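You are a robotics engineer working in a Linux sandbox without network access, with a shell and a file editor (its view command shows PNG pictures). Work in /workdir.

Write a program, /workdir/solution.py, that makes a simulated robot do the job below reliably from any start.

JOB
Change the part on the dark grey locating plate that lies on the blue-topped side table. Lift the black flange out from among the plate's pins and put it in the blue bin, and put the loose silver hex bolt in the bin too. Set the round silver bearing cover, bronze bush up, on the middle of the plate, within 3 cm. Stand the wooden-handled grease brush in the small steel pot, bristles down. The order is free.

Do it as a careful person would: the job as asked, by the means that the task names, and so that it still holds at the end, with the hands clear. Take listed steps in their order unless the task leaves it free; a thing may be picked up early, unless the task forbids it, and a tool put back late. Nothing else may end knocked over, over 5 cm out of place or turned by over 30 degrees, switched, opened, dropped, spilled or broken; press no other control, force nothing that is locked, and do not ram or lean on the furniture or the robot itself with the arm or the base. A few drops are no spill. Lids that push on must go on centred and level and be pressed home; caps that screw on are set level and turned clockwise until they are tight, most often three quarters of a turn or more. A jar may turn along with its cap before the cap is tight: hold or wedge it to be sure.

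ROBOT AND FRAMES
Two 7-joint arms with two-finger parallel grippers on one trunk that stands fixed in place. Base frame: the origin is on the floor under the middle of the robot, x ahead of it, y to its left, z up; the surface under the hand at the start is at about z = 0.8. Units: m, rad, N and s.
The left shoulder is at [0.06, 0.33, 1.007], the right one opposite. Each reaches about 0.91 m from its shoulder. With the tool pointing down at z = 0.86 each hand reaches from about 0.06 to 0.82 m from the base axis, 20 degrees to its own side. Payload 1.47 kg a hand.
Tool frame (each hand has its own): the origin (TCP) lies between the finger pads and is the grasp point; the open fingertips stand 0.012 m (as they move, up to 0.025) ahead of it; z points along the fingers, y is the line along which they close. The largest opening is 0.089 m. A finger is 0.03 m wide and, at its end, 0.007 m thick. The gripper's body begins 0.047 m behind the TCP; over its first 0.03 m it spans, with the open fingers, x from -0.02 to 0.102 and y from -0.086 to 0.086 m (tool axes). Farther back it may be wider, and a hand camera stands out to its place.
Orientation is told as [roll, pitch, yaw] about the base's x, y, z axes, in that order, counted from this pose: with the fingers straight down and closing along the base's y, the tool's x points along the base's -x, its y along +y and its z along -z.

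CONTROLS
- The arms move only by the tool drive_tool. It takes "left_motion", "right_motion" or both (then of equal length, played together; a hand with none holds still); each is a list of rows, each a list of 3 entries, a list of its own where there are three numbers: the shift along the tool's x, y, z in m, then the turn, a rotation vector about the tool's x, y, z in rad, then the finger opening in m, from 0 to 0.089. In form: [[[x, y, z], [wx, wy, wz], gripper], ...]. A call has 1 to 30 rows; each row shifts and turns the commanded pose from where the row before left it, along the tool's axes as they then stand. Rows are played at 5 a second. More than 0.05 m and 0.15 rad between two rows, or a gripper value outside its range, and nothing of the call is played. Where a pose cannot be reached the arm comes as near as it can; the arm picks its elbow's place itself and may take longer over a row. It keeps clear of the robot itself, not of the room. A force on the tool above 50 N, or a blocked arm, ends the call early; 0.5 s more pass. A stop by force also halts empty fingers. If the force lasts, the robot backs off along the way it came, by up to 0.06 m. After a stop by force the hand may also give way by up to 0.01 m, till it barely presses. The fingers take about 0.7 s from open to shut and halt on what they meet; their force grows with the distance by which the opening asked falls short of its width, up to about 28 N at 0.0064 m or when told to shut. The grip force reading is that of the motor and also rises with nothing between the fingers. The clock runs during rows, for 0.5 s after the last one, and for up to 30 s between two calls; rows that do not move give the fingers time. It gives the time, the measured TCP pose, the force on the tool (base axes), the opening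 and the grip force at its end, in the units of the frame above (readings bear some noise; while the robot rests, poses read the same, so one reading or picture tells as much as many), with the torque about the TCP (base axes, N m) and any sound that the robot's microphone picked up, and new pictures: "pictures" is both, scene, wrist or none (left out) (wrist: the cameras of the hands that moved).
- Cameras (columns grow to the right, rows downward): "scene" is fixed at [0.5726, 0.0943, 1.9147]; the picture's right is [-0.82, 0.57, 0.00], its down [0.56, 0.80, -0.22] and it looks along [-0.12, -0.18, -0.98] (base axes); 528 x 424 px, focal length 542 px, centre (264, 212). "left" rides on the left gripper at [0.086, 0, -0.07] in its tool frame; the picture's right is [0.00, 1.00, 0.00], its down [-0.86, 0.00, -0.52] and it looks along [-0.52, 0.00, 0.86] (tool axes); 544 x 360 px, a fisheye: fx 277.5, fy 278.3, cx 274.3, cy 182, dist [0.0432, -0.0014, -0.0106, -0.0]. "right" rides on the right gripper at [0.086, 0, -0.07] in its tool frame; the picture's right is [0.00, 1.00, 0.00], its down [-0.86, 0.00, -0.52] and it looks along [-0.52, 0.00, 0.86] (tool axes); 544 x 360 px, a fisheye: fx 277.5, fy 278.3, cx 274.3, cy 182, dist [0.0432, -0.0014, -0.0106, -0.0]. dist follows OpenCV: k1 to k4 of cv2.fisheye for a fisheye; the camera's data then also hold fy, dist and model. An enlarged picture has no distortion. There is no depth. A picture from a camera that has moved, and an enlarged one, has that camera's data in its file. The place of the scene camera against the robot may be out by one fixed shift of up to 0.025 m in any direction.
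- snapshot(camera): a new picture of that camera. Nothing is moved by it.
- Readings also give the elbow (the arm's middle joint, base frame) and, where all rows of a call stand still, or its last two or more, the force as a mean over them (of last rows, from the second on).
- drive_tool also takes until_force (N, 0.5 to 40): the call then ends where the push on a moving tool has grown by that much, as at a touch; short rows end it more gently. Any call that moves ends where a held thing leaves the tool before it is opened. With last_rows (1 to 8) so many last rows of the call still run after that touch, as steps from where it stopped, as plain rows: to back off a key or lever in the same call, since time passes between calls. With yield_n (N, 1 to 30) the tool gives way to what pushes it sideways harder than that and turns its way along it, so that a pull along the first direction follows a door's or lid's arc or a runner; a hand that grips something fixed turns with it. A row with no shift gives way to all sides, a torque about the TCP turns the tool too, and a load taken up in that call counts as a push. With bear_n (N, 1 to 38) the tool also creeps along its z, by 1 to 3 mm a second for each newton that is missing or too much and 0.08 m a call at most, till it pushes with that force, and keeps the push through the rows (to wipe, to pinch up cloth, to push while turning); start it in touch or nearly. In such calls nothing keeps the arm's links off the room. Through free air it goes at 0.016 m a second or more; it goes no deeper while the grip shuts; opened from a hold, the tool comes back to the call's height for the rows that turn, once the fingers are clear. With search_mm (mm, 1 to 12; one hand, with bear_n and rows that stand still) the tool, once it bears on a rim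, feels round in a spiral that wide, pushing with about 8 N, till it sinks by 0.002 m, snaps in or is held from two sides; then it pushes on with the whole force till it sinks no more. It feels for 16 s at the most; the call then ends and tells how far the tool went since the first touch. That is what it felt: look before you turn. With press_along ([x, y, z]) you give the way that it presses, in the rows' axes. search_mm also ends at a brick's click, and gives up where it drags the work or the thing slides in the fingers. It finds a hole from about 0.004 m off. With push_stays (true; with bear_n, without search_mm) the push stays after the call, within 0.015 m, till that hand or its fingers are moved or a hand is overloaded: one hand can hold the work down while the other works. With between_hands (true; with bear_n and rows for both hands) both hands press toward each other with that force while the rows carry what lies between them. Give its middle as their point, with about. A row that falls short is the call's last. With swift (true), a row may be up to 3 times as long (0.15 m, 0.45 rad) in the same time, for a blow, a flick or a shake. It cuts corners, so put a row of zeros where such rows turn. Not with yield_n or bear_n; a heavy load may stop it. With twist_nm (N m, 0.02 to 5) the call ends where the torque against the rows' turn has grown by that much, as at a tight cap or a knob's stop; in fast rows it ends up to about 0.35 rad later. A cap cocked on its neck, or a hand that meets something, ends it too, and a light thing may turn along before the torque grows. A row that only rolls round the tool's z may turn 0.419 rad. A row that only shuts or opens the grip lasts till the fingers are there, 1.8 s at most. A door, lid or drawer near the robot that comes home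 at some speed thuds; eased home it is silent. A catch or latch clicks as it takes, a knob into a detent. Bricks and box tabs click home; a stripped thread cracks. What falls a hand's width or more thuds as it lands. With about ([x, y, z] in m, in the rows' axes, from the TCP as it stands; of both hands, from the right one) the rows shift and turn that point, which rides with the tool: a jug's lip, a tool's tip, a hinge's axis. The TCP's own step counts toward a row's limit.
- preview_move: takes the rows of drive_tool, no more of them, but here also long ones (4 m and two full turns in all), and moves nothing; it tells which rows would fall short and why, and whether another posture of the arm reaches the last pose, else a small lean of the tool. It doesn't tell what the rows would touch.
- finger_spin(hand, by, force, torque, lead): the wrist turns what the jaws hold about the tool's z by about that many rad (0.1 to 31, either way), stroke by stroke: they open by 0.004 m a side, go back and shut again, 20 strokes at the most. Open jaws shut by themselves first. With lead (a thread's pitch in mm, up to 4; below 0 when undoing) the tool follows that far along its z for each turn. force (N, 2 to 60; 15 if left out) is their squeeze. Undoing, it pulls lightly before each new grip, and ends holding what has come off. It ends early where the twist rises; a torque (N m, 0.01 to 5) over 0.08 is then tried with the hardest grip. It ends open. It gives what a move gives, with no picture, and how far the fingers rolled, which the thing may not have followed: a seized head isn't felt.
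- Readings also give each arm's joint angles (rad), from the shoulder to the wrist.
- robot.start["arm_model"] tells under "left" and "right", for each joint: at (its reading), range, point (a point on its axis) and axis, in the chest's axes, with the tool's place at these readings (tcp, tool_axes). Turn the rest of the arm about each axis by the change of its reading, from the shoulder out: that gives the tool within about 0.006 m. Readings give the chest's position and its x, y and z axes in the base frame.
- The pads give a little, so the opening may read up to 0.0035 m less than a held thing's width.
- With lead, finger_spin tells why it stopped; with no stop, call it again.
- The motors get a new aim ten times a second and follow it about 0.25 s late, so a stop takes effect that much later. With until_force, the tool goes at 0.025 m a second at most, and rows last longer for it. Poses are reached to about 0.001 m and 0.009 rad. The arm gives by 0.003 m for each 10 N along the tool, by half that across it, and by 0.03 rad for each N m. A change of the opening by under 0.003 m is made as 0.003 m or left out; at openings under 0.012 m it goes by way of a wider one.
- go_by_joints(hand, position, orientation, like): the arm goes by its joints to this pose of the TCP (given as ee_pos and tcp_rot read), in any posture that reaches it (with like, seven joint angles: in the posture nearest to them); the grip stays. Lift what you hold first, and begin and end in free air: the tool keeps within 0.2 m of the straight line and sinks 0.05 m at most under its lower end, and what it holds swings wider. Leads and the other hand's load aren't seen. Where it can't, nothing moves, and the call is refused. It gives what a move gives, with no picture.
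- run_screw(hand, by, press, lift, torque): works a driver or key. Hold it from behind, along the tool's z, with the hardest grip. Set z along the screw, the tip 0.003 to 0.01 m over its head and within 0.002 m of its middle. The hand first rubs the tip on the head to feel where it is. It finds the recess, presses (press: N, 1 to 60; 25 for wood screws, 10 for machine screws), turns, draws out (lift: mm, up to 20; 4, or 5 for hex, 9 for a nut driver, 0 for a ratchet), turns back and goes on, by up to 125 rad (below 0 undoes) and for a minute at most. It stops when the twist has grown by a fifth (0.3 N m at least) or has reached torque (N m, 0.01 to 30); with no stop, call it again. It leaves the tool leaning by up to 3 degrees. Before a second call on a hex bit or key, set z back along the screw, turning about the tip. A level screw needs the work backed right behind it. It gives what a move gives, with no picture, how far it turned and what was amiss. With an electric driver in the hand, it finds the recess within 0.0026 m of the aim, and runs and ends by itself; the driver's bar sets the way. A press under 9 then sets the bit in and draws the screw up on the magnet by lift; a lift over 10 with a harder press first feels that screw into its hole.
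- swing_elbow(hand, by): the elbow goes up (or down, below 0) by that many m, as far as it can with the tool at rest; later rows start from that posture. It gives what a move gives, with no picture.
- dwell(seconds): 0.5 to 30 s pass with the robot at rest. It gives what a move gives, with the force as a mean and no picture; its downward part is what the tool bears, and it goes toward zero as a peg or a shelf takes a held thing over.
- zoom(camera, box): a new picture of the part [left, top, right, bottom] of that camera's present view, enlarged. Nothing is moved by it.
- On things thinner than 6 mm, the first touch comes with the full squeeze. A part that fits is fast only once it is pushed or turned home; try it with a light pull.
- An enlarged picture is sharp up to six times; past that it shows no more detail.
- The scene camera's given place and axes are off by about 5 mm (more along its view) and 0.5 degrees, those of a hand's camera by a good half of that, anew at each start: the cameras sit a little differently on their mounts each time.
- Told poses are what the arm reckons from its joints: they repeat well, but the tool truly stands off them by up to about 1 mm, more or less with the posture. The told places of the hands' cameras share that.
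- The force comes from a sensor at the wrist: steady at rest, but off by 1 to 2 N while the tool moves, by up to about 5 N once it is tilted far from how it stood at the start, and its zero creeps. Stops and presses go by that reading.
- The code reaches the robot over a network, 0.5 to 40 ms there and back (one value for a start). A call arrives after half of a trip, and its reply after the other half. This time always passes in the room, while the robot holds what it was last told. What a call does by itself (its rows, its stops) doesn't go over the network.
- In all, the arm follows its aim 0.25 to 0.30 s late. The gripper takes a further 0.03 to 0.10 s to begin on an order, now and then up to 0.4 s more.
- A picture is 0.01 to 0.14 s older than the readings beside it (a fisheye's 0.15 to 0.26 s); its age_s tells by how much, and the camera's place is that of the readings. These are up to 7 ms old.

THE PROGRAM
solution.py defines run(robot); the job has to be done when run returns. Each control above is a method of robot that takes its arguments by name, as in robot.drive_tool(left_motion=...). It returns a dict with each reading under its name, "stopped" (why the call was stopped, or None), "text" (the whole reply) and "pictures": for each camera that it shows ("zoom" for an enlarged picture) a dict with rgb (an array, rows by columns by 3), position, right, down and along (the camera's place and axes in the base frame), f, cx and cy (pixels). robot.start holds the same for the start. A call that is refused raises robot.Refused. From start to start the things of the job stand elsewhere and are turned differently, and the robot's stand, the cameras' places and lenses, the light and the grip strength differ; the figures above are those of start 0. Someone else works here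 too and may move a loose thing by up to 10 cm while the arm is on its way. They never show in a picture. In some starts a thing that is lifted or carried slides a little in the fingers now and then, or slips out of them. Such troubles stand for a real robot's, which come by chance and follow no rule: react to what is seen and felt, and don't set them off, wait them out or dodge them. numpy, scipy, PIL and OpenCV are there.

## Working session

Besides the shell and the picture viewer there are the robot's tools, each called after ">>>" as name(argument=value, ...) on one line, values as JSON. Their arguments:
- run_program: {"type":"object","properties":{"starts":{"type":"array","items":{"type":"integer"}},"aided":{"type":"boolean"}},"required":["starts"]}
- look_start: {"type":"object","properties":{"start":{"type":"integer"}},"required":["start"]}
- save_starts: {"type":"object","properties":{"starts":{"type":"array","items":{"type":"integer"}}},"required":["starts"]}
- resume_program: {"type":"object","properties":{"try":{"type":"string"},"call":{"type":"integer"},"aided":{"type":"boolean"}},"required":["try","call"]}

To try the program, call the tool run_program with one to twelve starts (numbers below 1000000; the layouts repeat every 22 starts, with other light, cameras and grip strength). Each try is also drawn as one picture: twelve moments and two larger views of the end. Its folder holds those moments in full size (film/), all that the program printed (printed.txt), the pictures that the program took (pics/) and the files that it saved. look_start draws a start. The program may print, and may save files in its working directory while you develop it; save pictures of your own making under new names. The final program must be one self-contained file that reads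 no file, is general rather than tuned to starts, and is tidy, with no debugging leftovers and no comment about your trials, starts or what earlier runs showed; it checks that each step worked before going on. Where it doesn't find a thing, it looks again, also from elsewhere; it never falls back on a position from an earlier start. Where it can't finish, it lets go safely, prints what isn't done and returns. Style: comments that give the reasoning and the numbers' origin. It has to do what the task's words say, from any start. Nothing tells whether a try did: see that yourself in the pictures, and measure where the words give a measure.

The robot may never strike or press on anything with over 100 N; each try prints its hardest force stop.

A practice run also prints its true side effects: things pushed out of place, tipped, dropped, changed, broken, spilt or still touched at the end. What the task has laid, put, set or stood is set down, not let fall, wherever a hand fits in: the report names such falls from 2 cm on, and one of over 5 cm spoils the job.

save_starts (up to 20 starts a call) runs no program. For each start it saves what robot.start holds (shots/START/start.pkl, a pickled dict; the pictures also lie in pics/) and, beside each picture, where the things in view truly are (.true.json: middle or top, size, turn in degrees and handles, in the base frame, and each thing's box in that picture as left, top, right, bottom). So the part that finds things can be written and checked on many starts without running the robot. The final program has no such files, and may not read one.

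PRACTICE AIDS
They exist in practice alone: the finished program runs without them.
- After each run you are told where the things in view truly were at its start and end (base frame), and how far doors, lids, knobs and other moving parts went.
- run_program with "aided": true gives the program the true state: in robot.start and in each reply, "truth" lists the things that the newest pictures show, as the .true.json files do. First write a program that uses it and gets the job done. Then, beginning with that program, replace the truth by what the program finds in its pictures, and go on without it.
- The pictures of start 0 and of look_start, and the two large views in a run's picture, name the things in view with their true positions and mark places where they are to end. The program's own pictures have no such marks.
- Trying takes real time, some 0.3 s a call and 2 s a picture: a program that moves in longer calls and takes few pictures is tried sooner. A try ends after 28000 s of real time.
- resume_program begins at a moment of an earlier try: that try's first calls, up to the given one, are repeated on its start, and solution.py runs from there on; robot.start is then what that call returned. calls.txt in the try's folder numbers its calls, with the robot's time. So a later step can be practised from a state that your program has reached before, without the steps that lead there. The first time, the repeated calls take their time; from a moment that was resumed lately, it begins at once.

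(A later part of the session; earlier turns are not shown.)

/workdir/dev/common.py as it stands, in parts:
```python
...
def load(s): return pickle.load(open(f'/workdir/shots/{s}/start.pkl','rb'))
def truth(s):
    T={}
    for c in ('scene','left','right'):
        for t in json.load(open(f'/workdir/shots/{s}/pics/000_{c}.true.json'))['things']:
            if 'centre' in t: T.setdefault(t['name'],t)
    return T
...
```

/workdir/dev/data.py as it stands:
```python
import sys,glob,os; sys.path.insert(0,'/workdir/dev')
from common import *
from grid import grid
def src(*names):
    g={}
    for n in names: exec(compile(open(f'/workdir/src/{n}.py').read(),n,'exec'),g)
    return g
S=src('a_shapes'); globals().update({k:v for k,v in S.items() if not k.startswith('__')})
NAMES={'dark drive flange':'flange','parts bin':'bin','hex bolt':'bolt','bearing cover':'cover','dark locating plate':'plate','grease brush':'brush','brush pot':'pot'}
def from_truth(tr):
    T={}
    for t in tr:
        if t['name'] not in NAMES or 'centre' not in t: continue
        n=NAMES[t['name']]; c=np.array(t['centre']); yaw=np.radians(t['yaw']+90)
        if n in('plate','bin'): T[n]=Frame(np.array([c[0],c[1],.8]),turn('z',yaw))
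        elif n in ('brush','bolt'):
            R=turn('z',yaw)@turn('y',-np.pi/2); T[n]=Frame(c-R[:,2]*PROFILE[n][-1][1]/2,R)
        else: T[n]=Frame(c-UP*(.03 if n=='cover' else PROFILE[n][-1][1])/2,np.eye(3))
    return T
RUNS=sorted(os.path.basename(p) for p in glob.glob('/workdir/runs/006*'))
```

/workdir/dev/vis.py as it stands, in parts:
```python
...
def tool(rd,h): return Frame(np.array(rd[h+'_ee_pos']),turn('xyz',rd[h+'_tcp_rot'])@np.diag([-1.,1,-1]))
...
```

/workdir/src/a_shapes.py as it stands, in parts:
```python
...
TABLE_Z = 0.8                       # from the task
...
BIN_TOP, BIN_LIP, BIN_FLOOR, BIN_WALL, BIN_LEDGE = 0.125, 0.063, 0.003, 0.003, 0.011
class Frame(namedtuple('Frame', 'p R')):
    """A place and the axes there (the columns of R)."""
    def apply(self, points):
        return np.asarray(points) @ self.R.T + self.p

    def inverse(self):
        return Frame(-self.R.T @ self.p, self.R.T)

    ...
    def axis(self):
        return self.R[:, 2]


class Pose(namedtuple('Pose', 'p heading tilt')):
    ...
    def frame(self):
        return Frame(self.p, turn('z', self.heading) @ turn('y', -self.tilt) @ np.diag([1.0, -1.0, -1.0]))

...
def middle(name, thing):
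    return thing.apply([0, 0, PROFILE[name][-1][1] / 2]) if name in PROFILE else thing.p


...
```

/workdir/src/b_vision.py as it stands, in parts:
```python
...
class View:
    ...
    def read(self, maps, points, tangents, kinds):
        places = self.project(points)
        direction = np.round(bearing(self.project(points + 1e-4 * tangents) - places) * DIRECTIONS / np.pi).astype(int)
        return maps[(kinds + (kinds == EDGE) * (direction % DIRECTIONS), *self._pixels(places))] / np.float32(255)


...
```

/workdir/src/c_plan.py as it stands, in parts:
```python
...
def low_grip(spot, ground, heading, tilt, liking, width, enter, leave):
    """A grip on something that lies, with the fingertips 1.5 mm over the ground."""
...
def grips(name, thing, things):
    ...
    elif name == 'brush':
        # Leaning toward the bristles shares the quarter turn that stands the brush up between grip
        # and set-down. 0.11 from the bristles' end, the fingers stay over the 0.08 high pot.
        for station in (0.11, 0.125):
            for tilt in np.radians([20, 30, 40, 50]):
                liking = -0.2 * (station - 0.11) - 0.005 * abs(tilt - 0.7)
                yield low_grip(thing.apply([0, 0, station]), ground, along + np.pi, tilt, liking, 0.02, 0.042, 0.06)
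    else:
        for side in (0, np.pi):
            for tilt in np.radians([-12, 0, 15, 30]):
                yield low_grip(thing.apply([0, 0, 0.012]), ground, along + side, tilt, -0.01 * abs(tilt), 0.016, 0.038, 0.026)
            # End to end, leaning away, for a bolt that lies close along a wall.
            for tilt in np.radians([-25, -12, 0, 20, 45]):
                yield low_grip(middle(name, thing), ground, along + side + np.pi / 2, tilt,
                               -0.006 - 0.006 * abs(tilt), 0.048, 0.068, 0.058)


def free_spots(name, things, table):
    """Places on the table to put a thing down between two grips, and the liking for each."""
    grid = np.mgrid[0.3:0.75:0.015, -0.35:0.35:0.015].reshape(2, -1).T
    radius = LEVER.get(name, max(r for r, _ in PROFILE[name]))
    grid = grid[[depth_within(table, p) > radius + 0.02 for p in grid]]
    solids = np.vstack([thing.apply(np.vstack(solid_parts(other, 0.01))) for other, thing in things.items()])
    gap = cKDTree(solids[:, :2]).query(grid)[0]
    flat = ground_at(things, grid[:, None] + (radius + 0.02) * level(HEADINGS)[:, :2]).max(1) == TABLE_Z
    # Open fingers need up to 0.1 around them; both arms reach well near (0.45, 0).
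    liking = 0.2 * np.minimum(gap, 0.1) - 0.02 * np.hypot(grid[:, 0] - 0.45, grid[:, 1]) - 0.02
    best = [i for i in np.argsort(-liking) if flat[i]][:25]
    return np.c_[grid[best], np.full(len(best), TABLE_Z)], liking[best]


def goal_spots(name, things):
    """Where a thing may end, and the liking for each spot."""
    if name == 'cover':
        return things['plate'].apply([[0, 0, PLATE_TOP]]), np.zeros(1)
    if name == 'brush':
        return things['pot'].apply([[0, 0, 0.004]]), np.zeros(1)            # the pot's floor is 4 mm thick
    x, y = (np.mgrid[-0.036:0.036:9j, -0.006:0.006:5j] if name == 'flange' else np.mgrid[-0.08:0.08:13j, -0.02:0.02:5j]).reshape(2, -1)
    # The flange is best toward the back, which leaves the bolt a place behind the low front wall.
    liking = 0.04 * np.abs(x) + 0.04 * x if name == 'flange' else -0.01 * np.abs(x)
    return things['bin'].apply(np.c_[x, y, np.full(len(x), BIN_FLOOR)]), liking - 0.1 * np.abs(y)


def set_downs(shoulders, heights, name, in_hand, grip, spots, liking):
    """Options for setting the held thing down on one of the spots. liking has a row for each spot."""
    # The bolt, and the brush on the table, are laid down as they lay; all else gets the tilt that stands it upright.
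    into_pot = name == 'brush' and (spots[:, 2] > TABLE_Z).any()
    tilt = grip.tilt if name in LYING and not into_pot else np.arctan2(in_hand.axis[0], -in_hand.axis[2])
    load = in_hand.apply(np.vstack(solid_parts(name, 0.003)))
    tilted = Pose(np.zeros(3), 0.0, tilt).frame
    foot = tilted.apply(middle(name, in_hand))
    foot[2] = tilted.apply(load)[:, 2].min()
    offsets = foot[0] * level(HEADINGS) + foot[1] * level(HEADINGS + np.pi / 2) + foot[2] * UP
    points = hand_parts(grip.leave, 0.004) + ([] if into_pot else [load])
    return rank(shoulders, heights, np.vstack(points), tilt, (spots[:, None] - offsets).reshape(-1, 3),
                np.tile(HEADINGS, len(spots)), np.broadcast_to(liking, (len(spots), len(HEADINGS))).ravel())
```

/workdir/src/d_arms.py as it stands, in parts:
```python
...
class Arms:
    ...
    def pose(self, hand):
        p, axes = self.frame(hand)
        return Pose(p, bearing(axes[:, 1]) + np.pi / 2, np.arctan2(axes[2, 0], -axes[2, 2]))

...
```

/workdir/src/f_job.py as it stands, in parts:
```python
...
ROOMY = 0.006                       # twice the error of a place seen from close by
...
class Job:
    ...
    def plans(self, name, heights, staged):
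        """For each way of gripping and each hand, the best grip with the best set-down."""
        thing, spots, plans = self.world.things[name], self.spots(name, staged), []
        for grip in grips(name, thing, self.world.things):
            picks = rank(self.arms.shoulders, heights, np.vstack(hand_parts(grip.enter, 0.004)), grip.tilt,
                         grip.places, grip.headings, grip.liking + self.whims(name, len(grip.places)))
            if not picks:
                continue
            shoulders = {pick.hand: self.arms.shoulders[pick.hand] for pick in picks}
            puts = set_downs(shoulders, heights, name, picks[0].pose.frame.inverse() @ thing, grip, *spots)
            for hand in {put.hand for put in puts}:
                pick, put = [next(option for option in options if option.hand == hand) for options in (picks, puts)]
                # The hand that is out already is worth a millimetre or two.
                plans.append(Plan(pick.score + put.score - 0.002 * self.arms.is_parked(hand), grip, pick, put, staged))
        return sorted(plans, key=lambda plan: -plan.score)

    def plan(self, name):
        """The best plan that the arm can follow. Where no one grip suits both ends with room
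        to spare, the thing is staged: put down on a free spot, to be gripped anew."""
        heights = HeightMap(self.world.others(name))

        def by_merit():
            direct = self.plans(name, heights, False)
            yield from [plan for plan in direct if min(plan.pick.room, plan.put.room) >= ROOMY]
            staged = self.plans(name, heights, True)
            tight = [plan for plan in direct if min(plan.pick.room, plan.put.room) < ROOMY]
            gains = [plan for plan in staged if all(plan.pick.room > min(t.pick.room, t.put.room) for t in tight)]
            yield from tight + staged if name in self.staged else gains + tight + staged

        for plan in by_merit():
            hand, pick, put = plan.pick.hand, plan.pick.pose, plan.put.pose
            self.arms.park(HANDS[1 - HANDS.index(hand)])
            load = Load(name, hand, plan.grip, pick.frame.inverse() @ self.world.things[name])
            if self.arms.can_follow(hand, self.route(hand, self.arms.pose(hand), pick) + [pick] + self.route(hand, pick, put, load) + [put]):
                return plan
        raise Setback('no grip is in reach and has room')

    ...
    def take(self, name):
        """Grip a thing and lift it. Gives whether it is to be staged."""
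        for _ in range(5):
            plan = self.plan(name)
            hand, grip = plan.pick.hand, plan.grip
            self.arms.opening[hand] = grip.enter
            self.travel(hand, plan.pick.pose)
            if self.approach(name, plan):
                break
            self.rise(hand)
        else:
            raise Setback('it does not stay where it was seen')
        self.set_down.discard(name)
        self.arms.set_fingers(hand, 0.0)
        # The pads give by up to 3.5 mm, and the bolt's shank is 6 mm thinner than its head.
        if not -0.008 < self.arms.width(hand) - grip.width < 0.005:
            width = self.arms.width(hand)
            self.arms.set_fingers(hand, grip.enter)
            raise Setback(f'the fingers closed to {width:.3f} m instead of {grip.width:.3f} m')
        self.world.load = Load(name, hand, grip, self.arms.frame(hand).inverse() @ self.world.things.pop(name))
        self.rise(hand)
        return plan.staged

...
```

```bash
        # 0.1 up also clears the standing brush, which is taller than the bin.
        self.arms.go(hand, [self.arms.pose(hand).raised(0.1)], stride=0.02)

    def transfer(self, name):
        staged = self.lower(self.take(name))
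        self.staged.discard(name)
        (self.staged if staged else self.set_down).add(name)
        self.let_go()

    def recover(self):
        """After a setback, get the hand empty: on a free spot if it can, else straight down."""
        try:
            if self.holding():
                self.lower(True)
        except (Setback, self.robot.Refused):
            if self.holding():
                hand = self.world.load.hand
                self.arms.follow(hand, [self.arms.pose(hand).at_height(TABLE_Z)], stride=0.004, until_force=NUDGE)
        if self.holding():
            self.let_go()
        self.world.load = None

    # -- the whole

    def undone(self):
        """A thing that has fallen into its place is taken up again and set down."""
        return [name for name in GOALS if not (name in self.set_down and self.at_goal(name))]

    def work(self):
        self.calibrate()
        while True:
            self.survey()
            things = self.world.things
            for name in self.undone():
                if name not in things or GOALS[name] not in things:
                    self.tries[name] += TRIES // 2
            ready = [name for name in self.undone() if self.tries[name] < TRIES and name in things and GOALS[name] in things]
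            if 'cover' in ready and 'flange' in things and apart(things['flange'].p, things['plate'].p) < 0.11:
                ready.remove('cover')
            if not ready:
                return
            name = ready[0]
            self.tries[name] += 1
            try:
                self.transfer(name)
            except (Setback, self.robot.Refused) as setback:
                print(f'Setback with the {name}: {str(setback).split(";")[0]}')
                self.recover()


def run(robot):
    job = Job(robot)
    try:
        job.work()
        job.park()
    except (Setback, robot.Refused) as setback:
        print(f'Stopped: {setback}')
    for name in job.undone():
        print(f'Not done: the {name} was not seen set down in its place ({GOALS[name]}).')
E
python - <<'E'
p='/workdir/src/b_vision.py'; s=open(p).read()
s=s.replace('''        for part in robot_parts:
            ahead''','''        self.cover(robot_parts)

    def cover(self, parts):
        """Mark what these convex parts hide."""
        self.softened = {}
        for part in parts:
            ahead''').replace("self.picture, self.softened = picture, {}","self.picture = picture")
open(p,'w').write(s)
E
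cat > src/z_spy.py <<'E'

# ---- DEV ONLY: logging; truth is only compared, never used
NAMES={'dark drive flange':'flange','parts bin':'bin','hex bolt':'bolt','bearing cover':'cover','dark locating plate':'plate','grease brush':'brush','brush pot':'pot'}
import time as _time, pickle as _pickle
_LOG=open('log.txt','w',buffering=1)
class Spy:
    def __init__(s,r): s.r=r; s.start=r.start; s.Refused=r.Refused; s.truth={}; s.n=0; s.t=0; s.note(r.start)
    def note(s,rep):
        s.t=rep.get('time_s',s.t)
        for t in rep.get('truth',[]):
            if t['name'] in NAMES and 'centre' in t: s.truth[NAMES[t['name']]]=t
    def __getattr__(s,k):
        def f(**a):
            s.n+=1; rep=getattr(s.r,k)(**a); s.note(rep)
            if rep.get('stopped'): L('stop',rep['stopped'][:90],[(rep[h+'_ee_pos'],rep[h+'_force'],rep[h+'_width']) for h in HANDS if h+'_motion' in a])
            if k=='preview_move' and 'would fall short' in rep['text']: L('preview',rep['text'][:150])
            if 'heard' in rep: L('heard',rep['heard'])
            return rep
        return f
def L(*a): print('%3d %5.1f'%(SPY.n,SPY.t),*a,file=_LOG)
def _errs(w):
    o=[]; T=dict(w.things)
    if w.load: T[w.load.name]=w.arms.frame(w.load.hand)@w.load.in_hand
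    for n,f in T.items():
        c=f.apply([0,0,.015]) if n=='cover' else middle(n,f)
        if n in SPY.truth:
            t=SPY.truth[n]; e=apart(c,t['centre'])*1000
            dy=np.degrees(wrap(yaw_of(n,f)-np.radians(t['yaw']+90))) if n=='bin' else 0
            o.append('%s%s %.0f%s%s'%('*' if w.load and n==w.load.name else '',n[:3],e,'/%.0fdeg'%dy if abs(dy)>1.5 else '','!!' if e>8 else ''))
        else:
            old=_SEEN.get(n)
            if not(w.load and n==w.load.name) and (old is None or apart(old,c)>.004): o.append('%s@%s'%(n[:3],c.round(3))); _SEEN[n]=c
    return ' '.join(o)
_SEEN={}
def _wrap(cls,name,after):
    old=getattr(cls,name)
    def new(self,*a,**k):
        try: r=old(self,*a,**k)
        except Setback as e:
            if name in('transfer','recover'): L('SETBACK in',name,e)
            if name=='plan': _pickle.dump(({n:tuple(f) for n,f in self.world.things.items()},self.world.table,a),open('noplan_%d.pkl'%SPY.n,'wb'))
            raise
        after(self,r,*a); return r
    setattr(cls,name,new)
def _opt(o): return None if not o else '%s room %.0f h%.0f t%.0f %s'%(o.hand,o.room*1000,*np.degrees(o.pose[1:3]),o.pose.p.round(3))
_wrap(World,'look',lambda w,r,*a:L('look',*a,_errs(w),*([middle(w.load.name,w.load.in_hand).round(3),w.arms.width(w.load.hand)] if w.load else [])))
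_wrap(World,'follow',lambda w,r,v,n,th:(r is False or (th and not r)) and L('  follow',n,r,v.picture['rgb'].shape))
_wrap(World,'survey',lambda w,r:L('survey',_errs(w),'missing',w.missing(),[(n,t['centre'],t['tilt']) for n,t in SPY.truth.items() if n in w.missing() or (n not in LYING and t['tilt']>3)]))
_wrap(Job,'plan',lambda j,p,n:L('PLAN',n,'staged' if p.staged else '',_opt(p.pick),'->',_opt(p.put)))
_wrap(Job,'choose_set_down',lambda j,o,st,c:(not c or not o or apart(c.pose.p,o.pose.p)>.004 or o.room!=c.room) and L('  put',st,_opt(o)))
_wrap(Job,'transfer',lambda j,r,n:L('DONE',n))
_wrap(Job,'recover',lambda j,r:None)
_run=run
def run(robot):
    global SPY
    SPY=Spy(robot); t0=_time.process_time(); _run(SPY); L('END cpu',round(_time.process_time()-t0))
E
cat > build.sh <<'E'
#!/bin/bash
cd /workdir/src; cat a_shapes.py b_vision.py c_plan.py d_arms.py e_world.py f_job.py $1 > ../solution.py; python -c "import ast;ast.parse(open('/workdir/solution.py').read())"; wc -l ../solution.py
E
chmod +x build.sh; ./build.sh z_spy.py; python -m pyflakes solution.py 2>&1 | head
```

```text
1380 ../solution.py
python3.13: No module named pyflakes
```

>>> run_program(starts=[0,3], aided=true)

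```text
start 0: the program crashed; ended at 38 s after 18 calls; force stops 0; side effects: none; picture: runs/007_start0/film.png
truly, at the start (base frame, m): dark drive flange middle [0.73, -0.05, 0.846], turned -90.0 degrees; parts bin middle [0.401, 0.117, 0.862], turned -94.0 degrees; hex bolt middle [0.326, -0.007, 0.807], turned -90.0 degrees; bearing cover middle [0.494, -0.15, 0.815], turned 99.0 degrees; dark locating plate middle [0.73, -0.05, 0.846], turned -90.0 degrees; grease brush middle [0.31, -0.155, 0.811], turned -90.0 degrees; brush pot top [0.289, -0.085, 0.804], turned 129.0 degrees; brush pot middle [0.289, -0.085, 0.84], turned 129.0 degrees; bronze bush of cover one middle [0.494, -0.15, 0.834], slid to 0.0 (shut 0.0, open 0.014)
truly, at the end (base frame, m): dark drive flange middle [0.73, -0.05, 0.846], turned -90.0 degrees; parts bin middle [0.401, 0.117, 0.862], turned -94.0 degrees; hex bolt middle [0.326, -0.007, 0.807], turned -90.0 degrees; bearing cover middle [0.494, -0.15, 0.815], turned 99.0 degrees; dark locating plate middle [0.73, -0.05, 0.846], turned -90.0 degrees; grease brush middle [0.31, -0.155, 0.811], turned -90.0 degrees
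truly, parts that move: bronze bush of cover one slides from 0 (shut) to 14 (open) mm: 0 at the start, 0 to 0 on the way, 0 at the end
Traceback (most recent call last):
  File "solution.py", line 1380, in run
    SPY=Spy(robot); t0=_time.process_time(); _run(SPY); L('END cpu',round(_time.process_time()-t0))
                                             ~~~~^^^^^
  File "solution.py", line 1319, in run
    job.work()
    ~~~~~~~~^^
  File "solution.py", line 1310, in work
    self.transfer(name)
    ~~~~~~~~~~~~~^^^^^^
  File "solution.py", line 1362, in new
    try: r=old(self,*a,**k)
           ~~~^^^^^^^^^^^^^
  File "solution.py", line 1270, in transfer
    staged = self.lower(self.take(name))
                        ~~~~~~~~~^^^^^^
  File "solution.py", line 1186, in take
    plan = self.plan(name)
  File "solution.py", line 1362, in new
    try: r=old(self,*a,**k)
           ~~~^^^^^^^^^^^^^
  File "solution.py", line 1152, in plan
    for plan in by_merit():
                ~~~~~~~~^^
  File "solution.py", line 1145, in by_merit
    direct = self.plans(name, heights, False)
  File "solution.py", line 1127, in plans
    picks = rank(self.arms.shoulders, heights, np.vstack(hand_parts(grip.enter, 0.004)), grip.tilt,
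  File "solution.py", line 655, in rank
    options = [Option(np.sqrt(r * MARGINS[-1]) + liking[i] - 0.003 * s[i], r, hand, Pose(places[i], headings[i], tilt))
               ~~~~~~^^^^^^^^^^^^^^^^^^^^^^^^^^^^^^^^^^^^^^^^^^^^^^^^^^^^^^^^^^^^^^^^^^^^^^^^^^^^^^^^^^^^^^^^^^^^^^^^^^
TypeError: Option.__new__() missing 1 required positional argument: 'index'

start 3: the program crashed; ended at 38 s after 18 calls; force stops 0; side effects: none; picture: runs/007_start3/film.png
truly, at the start (base frame, m): dark drive flange middle [0.78, -0.05, 0.846], turned -90.0 degrees; parts bin middle [0.45, 0.208, 0.862], turned 153.0 degrees; hex bolt middle [0.376, -0.007, 0.807], turned -90.0 degrees; bearing cover middle [0.585, -0.181, 0.815], turned -57.0 degrees; dark locating plate middle [0.78, -0.05, 0.846], turned -90.0 degrees; grease brush middle [0.36, -0.155, 0.811], turned -90.0 degrees; brush pot top [0.541, -0.055, 0.804], turned 85.0 degrees; brush pot middle [0.541, -0.055, 0.84], turned 85.0 degrees; bronze bush of cover one middle [0.585, -0.181, 0.834], slid to 0.0 (shut 0.0, open 0.014)
truly, at the end (base frame, m): dark drive flange middle [0.78, -0.05, 0.846], turned -90.0 degrees; parts bin middle [0.45, 0.208, 0.862], turned 153.0 degrees; hex bolt middle [0.376, -0.007, 0.807], turned -90.0 degrees; bearing cover middle [0.585, -0.181, 0.815], turned -57.0 degrees; dark locating plate middle [0.78, -0.05, 0.846], turned -90.0 degrees; grease brush middle [0.36, -0.155, 0.811], turned -90.0 degrees; brush pot top [0.541, -0.055, 0.804], turned 85.0 degrees
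truly, parts that move: bronze bush of cover one slides from 0 (shut) to 14 (open) mm: 0 at the start, 0 to 0 on the way, 0 at the end
Traceback (most recent call last):
  File "solution.py", line 1380, in run
    SPY=Spy(robot); t0=_time.process_time(); _run(SPY); L('END cpu',round(_time.process_time()-t0))
                                             ~~~~^^^^^
  File "solution.py", line 1319, in run
    job.work()
    ~~~~~~~~^^
  File "solution.py", line 1310, in work
    self.transfer(name)
    ~~~~~~~~~~~~~^^^^^^
  File "solution.py", line 1362, in new
    try: r=old(self,*a,**k)
           ~~~^^^^^^^^^^^^^
  File "solution.py", line 1270, in transfer
    staged = self.lower(self.take(name))
                        ~~~~~~~~~^^^^^^
  File "solution.py", line 1186, in take
    plan = self.plan(name)
  File "solution.py", line 1362, in new
    try: r=old(self,*a,**k)
           ~~~^^^^^^^^^^^^^
  File "solution.py", line 1152, in plan
    for plan in by_merit():
                ~~~~~~~~^^
  File "solution.py", line 1145, in by_merit
    direct = self.plans(name, heights, False)
  File "solution.py", line 1127, in plans
    picks = rank(self.arms.shoulders, heights, np.vstack(hand_parts(grip.enter, 0.004)), grip.tilt,
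  File "solution.py", line 655, in rank
    options = [Option(np.sqrt(r * MARGINS[-1]) + liking[i] - 0.003 * s[i], r, hand, Pose(places[i], headings[i], tilt))
               ~~~~~~^^^^^^^^^^^^^^^^^^^^^^^^^^^^^^^^^^^^^^^^^^^^^^^^^^^^^^^^^^^^^^^^^^^^^^^^^^^^^^^^^^^^^^^^^^^^^^^^^^
TypeError: Option.__new__() missing 1 required positional argument: 'index'
```

```bash
cd /workdir && cat runs/007_start*/log.txt; sed -i "s/^Option = namedtuple.*/Option = namedtuple('Option', 'score room hand pose')/" src/c_plan.py && ./build.sh z_spy.py; wc -l src/*; cat > dev/t_plan2.py <<'E'
from data import *
import time
G=src('a_shapes','b_vision','c_plan','d_arms','e_world','f_job')
class Fake:
    Refused=KeyError
    def __init__(s,n): s.start=load(n)
    def preview_move(s,**k): return {'text':''}
def fakejob(s=0):
    j=G['Job'](Fake(s)); j.arms.park=lambda h:None; return j
def opt(o): return '%s %.0f h%.0f t%.0f'%(o.hand[0],o.room*1000,*np.degrees(o.pose[1:3]))
def setup(j,s):
    T={n:G['Frame'](*f) for n,f in from_truth(truth(s).values()).items()}; j.world.things=T
    j.world.table=T['plate'].apply([[-.46,-.19,0],[.18,-.19,0],[.18,.37,0],[-.46,.37,0]])[:,:2].astype(np.float32); return T
def playout(j,n):
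    T=j.world.things; o=[]; j.staged=set()
    for k in range(3):
        try: p=j.plan(n)
        except G['Setback']: o.append(n+' NOPLAN'); break
        o.append('%s%s %s>%s'%(n[:3],'*' if p.staged else '',opt(p.pick),opt(p.put)[2:])); T[n]=p.put.pose.frame@p.pick.pose.frame.inverse()@T[n]
        if not p.staged: break
        j.staged.add(n)
    return o
if __name__=='__main__':
    j=fakejob()
    for s in range(22):
        setup(j,s); t0=time.time()
        if len(j.world.things)<7: print(s,'incomplete'); continue
        print(s,' | '.join(x for n in G['GOALS'] for x in playout(j,n)),'%.0fs'%(time.time()-t0))
E
cd dev; python t_plan2.py
```

```text
 10  20.1 survey pla 23!! bin 25!! fla 23!! cov 24!! pot 25!! bru 25!! bol 25!! missing [] []
 18  38.1 survey pla 2 bin 4 fla 2 cov 2 pot 4 bru 4 bol 3 missing [] []
 10  20.2 survey pla 22!! bin 30!! fla 21!! cov 22!! pot 25!! bru 25!! bol 30!! missing [] []
 18  37.9 survey pla 2 bin 3 fla 2 cov 2 pot 2 bru 3 bol 5 missing [] []
1380 ../solution.py
  207 src/a_shapes.py
  361 src/b_vision.py
  177 src/c_plan.py
  120 src/d_arms.py
  116 src/e_aided.py
  149 src/e_world.py
  310 src/f_job.py
   56 src/z_spy.py
 1496 total
0 fla* r 20 h20 t27>20 h50 t27 | fla r 20 h30 t8>8 h40 t8 | bol* r 2 h450 t0>20 h30 t0 | bol r 20 h300 t0>6 h140 t0 | cov r 20 h20 t20>20 h20 t20 | bru l 10 h360 t50>20 h0 t-40 2s
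1 fla* r 20 h10 t34>20 h30 t34 | fla l 20 h-40 t8>8 h30 t8 | bol l 20 h360 t0>8 h-140 t0 | cov r 20 h10 t35>14 h50 t35 | bru l 20 h360 t40>20 h-130 t-50 2s
2 fla* r 20 h20 t34>20 h40 t34 | fla l 20 h-10 t8>8 h-40 t8 | bol l 14 h360 t0>8 h40 t0 | cov r 20 h20 t20>20 h20 t20 | bru l 20 h360 t40>20 h-150 t-50 2s
3 fla* r 20 h10 t34>20 h110 t34 | fla l 20 h-30 t8>8 h-70 t8 | bol l 20 h360 t0>8 h30 t0 | cov r 20 h20 t35>14 h50 t35 | bru l 20 h360 t40>20 h60 t-50 2s
4 incomplete
5 fla r 20 h20 t14>8 h90 t14 | bol* l 20 h270 t-25>20 h10 t-25 | bol r 14 h100 t15>6 h60 t15 | cov r 20 h10 t20>20 h20 t20 | bru l 20 h360 t40>20 h70 t-50 2s
6 fla r 20 h20 t14>6 h50 t14 | bol l 20 h360 t15>6 h20 t15 | cov r 20 h20 t20>20 h20 t20 | bru l 20 h360 t40>20 h50 t-50 2s
7 fla r 20 h20 t14>8 h10 t14 | bol r 20 h360 t15>6 h70 t15 | cov r 20 h10 t20>20 h20 t20 | bru l 20 h360 t40>20 h-140 t-50 2s
8 fla* r 20 h10 t34>20 h40 t34 | fla l 20 h-30 t8>8 h-30 t8 | bol l 20 h360 t0>6 h-10 t0 | cov r 20 h10 t35>14 h50 t35 | bru l 20 h360 t40>20 h-140 t-50 2s
9 fla* r 20 h20 t34>20 h0 t34 | fla r 20 h20 t14>8 h20 t14 | bol r 20 h360 t15>6 h50 t15 | cov r 20 h10 t42>10 h40 t42 | bru l 20 h360 t40>20 h-140 t-50 2s
10 incomplete
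11 fla* r 20 h10 t34>20 h30 t34 | fla l 20 h-40 t8>8 h0 t8 | bol l 20 h360 t0>8 h100 t0 | cov r 20 h70 t35>14 h50 t35 | bru l 20 h360 t40>20 h90 t-50 2s
12 fla r 20 h20 t20>6 h30 t20 | bol* l 20 h360 t0>20 h-40 t0 | bol* l 20 h320 t0>20 h-40 t0 | bol* l 20 h320 t0>20 h-40 t0 | cov r 20 h20 t20>20 h20 t20 | bru l 20 h360 t40>20 h-120 t-50 5s
13 fla* r 20 h10 t34>20 h50 t34 | fla r 20 h20 t8>8 h40 t8 | bol l 20 h360 t15>6 h-20 t15 | cov r 20 h10 t35>14 h50 t35 | bru l 20 h360 t40>20 h-130 t-50 2s
14 fla r 20 h20 t14>8 h100 t14 | bol l 20 h360 t0>6 h0 t0 | cov r 20 h30 t20>20 h20 t20 | bru l 20 h360 t40>20 h70 t-50 2s
15 fla* r 20 h70 t42>20 h60 t42 | fla l 20 h-10 t8>8 h-60 t8 | bol l 20 h360 t15>6 h50 t15 | cov r 20 h20 t20>20 h20 t20 | bru l 20 h360 t40>20 h-130 t-50 2s
16 fla* r 20 h10 t34>20 h40 t34 | fla r 20 h40 t8>8 h30 t8 | bol* l 14 h270 t-12>20 h-40 t-12 | bol l 20 h50 t0>8 h40 t0 | cov r 20 h80 t35>14 h50 t35 | bru l 20 h360 t40>20 h40 t-50 2s
17 fla* r 20 h20 t34>20 h30 t34 | fla l 20 h-40 t8>8 h-40 t8 | bol l 20 h360 t15>6 h-10 t15 | cov r 20 h20 t20>20 h20 t20 | bru l 20 h360 t40>20 h40 t-50 2s
18 fla* r 20 h10 t34>20 h30 t34 | fla l 20 h-40 t8>8 h-50 t8 | bol r 20 h360 t0>8 h140 t0 | cov r 20 h20 t35>14 h50 t35 | bru l 20 h360 t40>20 h70 t-50 2s
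19 fla* r 20 h10 t34>20 h60 t34 | fla l 20 h-30 t8>8 h-40 t8 | bol l 20 h180 t-12>6 h20 t-12 | cov r 20 h10 t35>14 h50 t35 | bru l 20 h360 t40>20 h40 t-50 2s
20 fla* l 14 h-10 t42>20 h-30 t42 | fla l 20 h-10 t8>10 h-90 t8 | bol* l 14 h270 t-25>20 h-100 t-25 | bol l 10 h350 t0>6 h0 t0 | cov r 20 h10 t35>14 h50 t35 | bru l 20 h360 t40>20 h-140 t-50 2s
21 fla r 20 h20 t20>6 h50 t20 | bol* r 20 h360 t0>20 h40 t0 | bol l 20 h40 t0>2 h0 t0 | cov r 20 h10 t20>20 h20 t20 | bru l 20 h360 t40>20 h60 t-50 4s
```

```bash
cd /workdir && python - <<'E'
p='/workdir/src/c_plan.py'; s=open(p).read()
s=s.replace("yield low_grip(thing.apply([0, 0, 0.012]), ground, along + side, tilt, -0.01 * abs(tilt), 0.016, 0.038, 0.026)","yield low_grip(thing.apply([0, 0, 0.029]), ground, along + side, tilt, -0.01 * abs(tilt), 0.01, enter, 0.021)")
s=s.replace("""    else:
        for side in (0, np.pi):""","""    else:
        enter = 0.028 if ground == TABLE_Z + BIN_FLOOR else 0.038
        for side in (0, np.pi):""")
s=s.replace("np.mgrid[-0.08:0.08:13j, -0.02:0.02:5j]","np.mgrid[-0.084:0.084:25j, -0.016:0.016:5j]")
open(p,'w').write(s)
p='/workdir/dev/t_plan2.py'; s=open(p).read()
s=s.replace("if not p.staged: break","""if not p.staged:
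            if n in('flange','bolt'): o[-1]+=' x%.0f'%(1000*T['bin'].inverse().apply(G['middle'](n,T[n]))[0])
            break""").replace("for n in G['GOALS']","for n in ('flange','bolt')").replace("if len(j.world.things)<7: print","if len(j.world.things)<7: setup(j,s+22)\n        if len(j.world.things)<7: print")
open(p,'w').write(s)
E
cd dev; python t_plan2.py
```

```text
0 fla* r 20 h20 t27>20 h50 t27 | fla r 20 h30 t8>8 h40 t8 x36 | bol r 2 h450 t0>2 h140 t0 x-63 1s
1 fla* r 20 h10 t34>20 h30 t34 | fla l 20 h-40 t8>8 h30 t8 x36 | bol l 20 h360 t0>10 h-80 t0 x-56 2s
2 fla* r 20 h20 t34>20 h40 t34 | fla l 20 h-10 t8>8 h-40 t8 x36 | bol l 14 h360 t0>10 h0 t0 x-56 2s
3 fla* r 20 h10 t34>20 h110 t34 | fla l 20 h-30 t8>8 h-70 t8 x36 | bol l 20 h360 t0>10 h50 t0 x-63 2s
4 fla* r 20 h10 t34>20 h30 t34 | fla l 20 h-40 t8>8 h-30 t8 x36 | bol l 20 h360 t0>10 h0 t0 x-56 2s
5 fla r 20 h20 t14>8 h90 t14 x36 | bol* l 20 h270 t-25>20 h10 t-25 | bol r 20 h100 t15>8 h40 t15 x-63 2s
6 fla r 20 h20 t14>6 h50 t14 x27 | bol l 20 h360 t0>10 h0 t0 x-70 2s
7 fla r 20 h20 t14>8 h10 t14 x36 | bol r 20 h360 t0>10 h60 t0 x-63 2s
8 fla* r 20 h10 t34>20 h40 t34 | fla l 20 h-30 t8>8 h-30 t8 x36 | bol l 20 h360 t0>10 h0 t0 x-56 2s
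9 fla* r 20 h20 t34>20 h0 t34 | fla r 20 h20 t14>8 h20 t14 x36 | bol l 20 h180 t0>10 h-100 t0 x-56 2s
10 incomplete
11 fla* r 20 h10 t34>20 h30 t34 | fla l 20 h-40 t8>8 h0 t8 x36 | bol l 20 h360 t0>10 h-30 t0 x-63 3s
12 fla r 20 h20 t20>6 h30 t20 x-9 | bol* r 20 h360 t0>20 h40 t0 | bol l 20 h40 t15>2 h60 t15 x77 5s
13 fla* r 20 h10 t34>20 h50 t34 | fla r 20 h20 t8>8 h40 t8 x36 | bol l 20 h180 t0>10 h0 t0 x-56 2s
14 fla r 20 h20 t14>8 h100 t14 x36 | bol l 20 h360 t0>10 h-30 t0 x-56 2s
15 fla* r 20 h70 t42>20 h60 t42 | fla l 20 h-10 t8>8 h-60 t8 x36 | bol l 20 h360 t0>10 h50 t0 x-70 2s
16 fla* r 20 h10 t34>20 h40 t34 | fla r 20 h40 t8>8 h30 t8 x36 | bol* l 14 h270 t-12>20 h-40 t-12 | bol l 20 h50 t0>10 h-100 t0 x-56 3s
17 fla* r 20 h20 t34>20 h30 t34 | fla l 20 h-40 t8>8 h-40 t8 x27 | bol l 20 h180 t0>10 h10 t0 x-70 2s
18 fla* r 20 h10 t34>20 h30 t34 | fla l 20 h-40 t8>8 h-50 t8 x36 | bol l 20 h360 t0>10 h-20 t0 x-56 2s
19 fla* r 20 h10 t34>20 h60 t34 | fla l 20 h-30 t8>8 h-40 t8 x36 | bol l 20 h180 t0>10 h0 t0 x-63 2s
20 fla* l 14 h-10 t42>20 h-30 t42 | fla l 20 h-10 t8>10 h-90 t8 x18 | bol* l 14 h270 t-25>20 h-100 t-25 | bol l 10 h350 t0>10 h0 t0 x-77 3s
21 fla r 20 h20 t20>6 h50 t20 x-36 | bol l 20 h360 t0>6 h0 t0 x63 2s
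```

```bash
cd /workdir && python - <<'E'
p='/workdir/src/c_plan.py'; s=open(p).read()
a=s.index("    x, y = (np.mgrid[-0.036"); b=s.index("def set_downs(")
s=s[:a]+'''    # The flange goes toward one end, best the back, which leaves the bolt a place on the floor at the other.
    along = [-0.038, -0.03, 0.022, 0.03, 0.038] if name == 'flange' else np.linspace(-0.084, 0.084, 25)
    x, y = [g.ravel() for g in np.meshgrid(along, np.linspace(-1, 1, 5) * (0.006 if name == 'flange' else 0.016))]
    liking = 0.04 * x if name == 'flange' else -0.01 * np.abs(x)
    return things['bin'].apply(np.c_[x, y, np.full(len(x), BIN_FLOOR)]), liking - 0.1 * np.abs(y)


'''+s[b:]
s=s.replace('''                               -0.006 - 0.006 * abs(tilt), 0.048, 0.068, 0.058)
''','''                               -0.006 - 0.006 * abs(tilt), 0.048, 0.068, 0.058)
            # Askew, for one in a corner: the closing fingers swing it into line with the pads.
            for skew in np.radians([-45, -25, 25, 45]):
                for tilt in np.radians([-20, 0, 30]):
                    yield low_grip(thing.apply([0, 0, 0.029]), ground, along + side + skew, tilt,
                                   -0.006 - 0.008 * abs(skew), 0.01, round(0.026 + 0.034 * abs(skew), 3), 0.021)
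''')
open(p,'w').write(s)
p='/workdir/src/f_job.py'; s=open(p).read()
a=s.index("        def by_merit():"); b=s.index("            hand, pick, put = plan.pick.hand")
s=s[:a]+'''        def merit(plan):
            detour = plan.staged * (ROOMY if name in self.staged else 0.001)
            return round(min(plan.pick.room, ROOMY) + min(plan.put.room, ROOMY) - detour, 4), plan.score

        for plan in sorted(self.plans(name, heights, False) + self.plans(name, heights, True), key=merit, reverse=True):
'''+s[b:]
s=s.replace("picks[0].pose.frame.inverse() @ thing, grip","as_gripped(name, picks[0].pose.frame, thing), grip")
s=s.replace("pick.frame.inverse() @ self.world.things[name])","as_gripped(name, pick.frame, self.world.things[name]))")
s=s.replace("self.arms.frame(hand).inverse() @ self.world.things.pop(name))","as_gripped(name, self.arms.frame(hand), self.world.things.pop(name)))")
open(p,'w').write(s)
p='/workdir/src/c_plan.py'; s=open(p).read()
s=s.replace('''def free_spots(''','''def as_gripped(name, tool, thing):
    """The thing in the tool's frame once the fingers have closed: they centre it and swing it into line."""
    in_hand = tool.inverse() @ thing
    swing = np.eye(3)
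    if abs(in_hand.axis[1]) < 0.9:          # else it is held end to end
        swing = Rotation.align_vectors(in_hand.axis * [1, 0, 1], in_hand.axis)[0].as_matrix()
    centre = middle(name, in_hand)
    return Frame(centre * [1, 0, 1] - swing @ centre, swing) @ in_hand


def free_spots(''')
open(p,'w').write(s)
p='/workdir/dev/t_plan2.py'; s=open(p).read()
s=s.replace("p.put.pose.frame@p.pick.pose.frame.inverse()@T[n]","p.put.pose.frame@G['as_gripped'](n,p.pick.pose.frame,T[n])")
open(p,'w').write(s)
E
./build.sh z_spy.py; cd dev; python t_plan2.py | grep -E "^(0|5|12|16|20|21) "
```

```text
1393 ../solution.py
0 fla* r 20 h20 t27>20 h50 t27 | fla r 20 h30 t8>8 h40 t8 x38 | bol* r 2 h450 t0>20 h30 t0 | bol l 20 h300 t0>10 h0 t0 x-56 4s
5 fla r 20 h20 t14>8 h90 t14 x30 | bol l 6 h385 t30>8 h-140 t30 x-63 2s
12 fla r 20 h20 t20>6 h30 t20 x30 | bol r 20 h360 t0>10 h50 t0 x-63 4s
16 fla* r 20 h10 t34>20 h40 t34 | fla l 20 h-30 t8>8 h-60 t8 x38 | bol r 20 h385 t30>6 h80 t30 x-49 2s
20 fla* l 14 h-10 t42>20 h-30 t42 | fla l 20 h-10 t8>8 h-50 t8 x30 | bol* l 14 h270 t-25>20 h-100 t-25 | bol l 10 h350 t0>10 h-20 t0 x-63 4s
21 fla* r 20 h20 t20>20 h40 t20 | fla l 20 h-40 t8>8 h-40 t8 x38 | bol l 20 h360 t0>10 h0 t0 x-56 4s
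```

>>> run_program(starts=[0,3,20,2], aided=true)

```text
start 0: the program ran to its end; ended at 593 s after 357 calls; force stops 0; side effects: none; picture: runs/008_start0/film.png
truly, at the start (base frame, m): dark drive flange middle [0.73, -0.05, 0.846], turned -90.0 degrees; parts bin middle [0.401, 0.117, 0.862], turned -94.0 degrees; hex bolt middle [0.326, -0.007, 0.807], turned -90.0 degrees; bearing cover middle [0.494, -0.15, 0.815], turned 99.0 degrees; dark locating plate middle [0.73, -0.05, 0.846], turned -90.0 degrees; grease brush middle [0.31, -0.155, 0.811], turned -90.0 degrees; brush pot top [0.289, -0.085, 0.804], turned 129.0 degrees; brush pot middle [0.289, -0.085, 0.84], turned 129.0 degrees; bronze bush of cover one middle [0.494, -0.15, 0.834], slid to 0.0 (shut 0.0, open 0.014)
truly, at the end (base frame, m): dark drive flange middle [0.439, 0.115, 0.836], turned -116.0 degrees; parts bin middle [0.401, 0.117, 0.862], turned -94.0 degrees; hex bolt middle [0.326, -0.007, 0.807], turned -90.0 degrees; bearing cover middle [0.731, -0.05, 0.829], turned 94.0 degrees; dark locating plate middle [0.73, -0.05, 0.846], turned -90.0 degrees; grease brush middle [0.291, -0.084, 0.886], turned -63.0 degrees
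truly, parts that move: bronze bush of cover one slides from 0 (shut) to 14 (open) mm: 0 at the start, 0 to 0 on the way, 0 at the end
Setback with the bolt: no grip is in reach and has room
Setback with the bolt: no grip is in reach and has room
Setback with the bolt: no grip is in reach and has room
Setback with the bolt: no grip is in reach and has room
Setback with the bolt: no grip is in reach and has room
Setback with the bolt: no grip is in reach and has room
Setback with the bolt: no grip is in reach and has room
Setback with the bolt: no grip is in reach and has room
Setback with the cover: stopped in row 5 (right hand): the held thing left the tool
Setback with the brush: the pot is not where it was
Not done: the bolt was not seen set down in its place (bin).

start 3: the program ran to its end; ended at 321 s after 185 calls; force stops 0; side effects: none; picture: runs/008_start3/film.png
truly, at the start (base frame, m): dark drive flange middle [0.78, -0.05, 0.846], turned -90.0 degrees; parts bin middle [0.45, 0.208, 0.862], turned 153.0 degrees; hex bolt middle [0.376, -0.007, 0.807], turned -90.0 degrees; bearing cover middle [0.585, -0.181, 0.815], turned -57.0 degrees; dark locating plate middle [0.78, -0.05, 0.846], turned -90.0 degrees; grease brush middle [0.36, -0.155, 0.811], turned -90.0 degrees; brush pot top [0.541, -0.055, 0.804], turned 85.0 degrees; brush pot middle [0.541, -0.055, 0.84], turned 85.0 degrees; bronze bush of cover one middle [0.585, -0.181, 0.834], slid to 0.0 (shut 0.0, open 0.014)
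truly, at the end (base frame, m): dark drive flange middle [0.434, 0.174, 0.836], turned 93.0 degrees; parts bin middle [0.45, 0.208, 0.862], turned 153.0 degrees; hex bolt middle [0.476, 0.258, 0.811], turned 133.0 degrees; bearing cover middle [0.781, -0.051, 0.829], turned -25.0 degrees; dark locating plate middle [0.78, -0.05, 0.846], turned -90.0 degrees; grease brush middle [0.543, -0.055, 0.886], turned -32.0 degrees; brush pot top [0.541, -0.055, 0.804], turned 85.0 degrees
truly, parts that move: bronze bush of cover one slides from 0 (shut) to 14 (open) mm: 0 at the start, 0 to 0 on the way, 0 at the end
Setback with the bolt: stopped in row 8 (left hand): the held thing left the tool

start 20: the program ran to its end; ended at 404 s after 220 calls; force stops 0; side effects: none; picture: runs/008_start20/film.png
truly, at the start (base frame, m): dark drive flange middle [0.78, -0.05, 0.846], turned -90.0 degrees; parts bin middle [0.459, 0.104, 0.862], turned -90.0 degrees; hex bolt middle [0.376, -0.007, 0.807], turned -90.0 degrees; bearing cover middle [0.53, -0.207, 0.815], turned -12.0 degrees; dark locating plate middle [0.78, -0.05, 0.846], turned -90.0 degrees; grease brush middle [0.36, -0.155, 0.811], turned -90.0 degrees; brush pot top [0.535, -0.048, 0.804], turned 85.0 degrees; bronze bush of cover one middle [0.53, -0.207, 0.834], slid to 0.0 (shut 0.0, open 0.014); brush pot middle [0.535, -0.048, 0.84], turned 85.0 degrees
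truly, at the end (base frame, m): dark drive flange middle [0.497, 0.102, 0.836], turned -108.0 degrees; parts bin middle [0.459, 0.104, 0.862], turned -90.0 degrees; hex bolt middle [0.403, 0.104, 0.811], turned -72.0 degrees; bearing cover middle [0.78, -0.053, 0.829], turned 29.0 degrees; dark locating plate middle [0.78, -0.05, 0.846], turned -90.0 degrees; grease brush middle [0.536, -0.052, 0.886], turned 131.0 degrees; brush pot top [0.535, -0.048, 0.804], turned 85.0 degrees
truly, parts that move: bronze bush of cover one slides from 0 (shut) to 14 (open) mm: 0 at the start, 0 to 0 on the way, 0 at the end
Setback with the bolt: no grip is in reach and has room
Setback with the bolt: stopped in row 5 (left hand): the force on the tool changed by as much as was asked

start 2: the program ran to its end; ended at 379 s after 219 calls; force stops 0; side effects: none; picture: runs/008_start2/film.png
truly, at the start (base frame, m): dark drive flange middle [0.78, -0.1, 0.846], turned -90.0 degrees; parts bin middle [0.481, 0.119, 0.862], turned 98.0 degrees; hex bolt middle [0.376, -0.057, 0.807], turned -90.0 degrees; bearing cover middle [0.574, -0.046, 0.815], turned 179.0 degrees; dark locating plate middle [0.78, -0.1, 0.846], turned -90.0 degrees; grease brush middle [0.36, -0.205, 0.811], turned -90.0 degrees; brush pot top [0.51, -0.135, 0.804], turned -6.0 degrees; brush pot middle [0.51, -0.135, 0.84], turned -6.0 degrees; bronze bush of cover one middle [0.574, -0.046, 0.834], slid to 0.0 (shut 0.0, open 0.014)
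truly, at the end (base frame, m): dark drive flange middle [0.461, 0.115, 0.836], turned -65.0 degrees; parts bin middle [0.482, 0.119, 0.862], turned 98.0 degrees; hex bolt middle [0.553, 0.128, 0.811], turned -103.0 degrees; bearing cover middle [0.78, -0.101, 0.829], turned 26.0 degrees; dark locating plate middle [0.78, -0.1, 0.846], turned -90.0 degrees; grease brush middle [0.512, -0.135, 0.886], turned -135.0 degrees; brush pot top [0.51, -0.135, 0.804], turned -6.0 degrees
truly, parts that move: bronze bush of cover one slides from 0 (shut) to 14 (open) mm: 0 at the start, 0 to 0 on the way, 0 at the end
Setback with the flange: stopped in row 8 (left hand): the held thing left the tool
```

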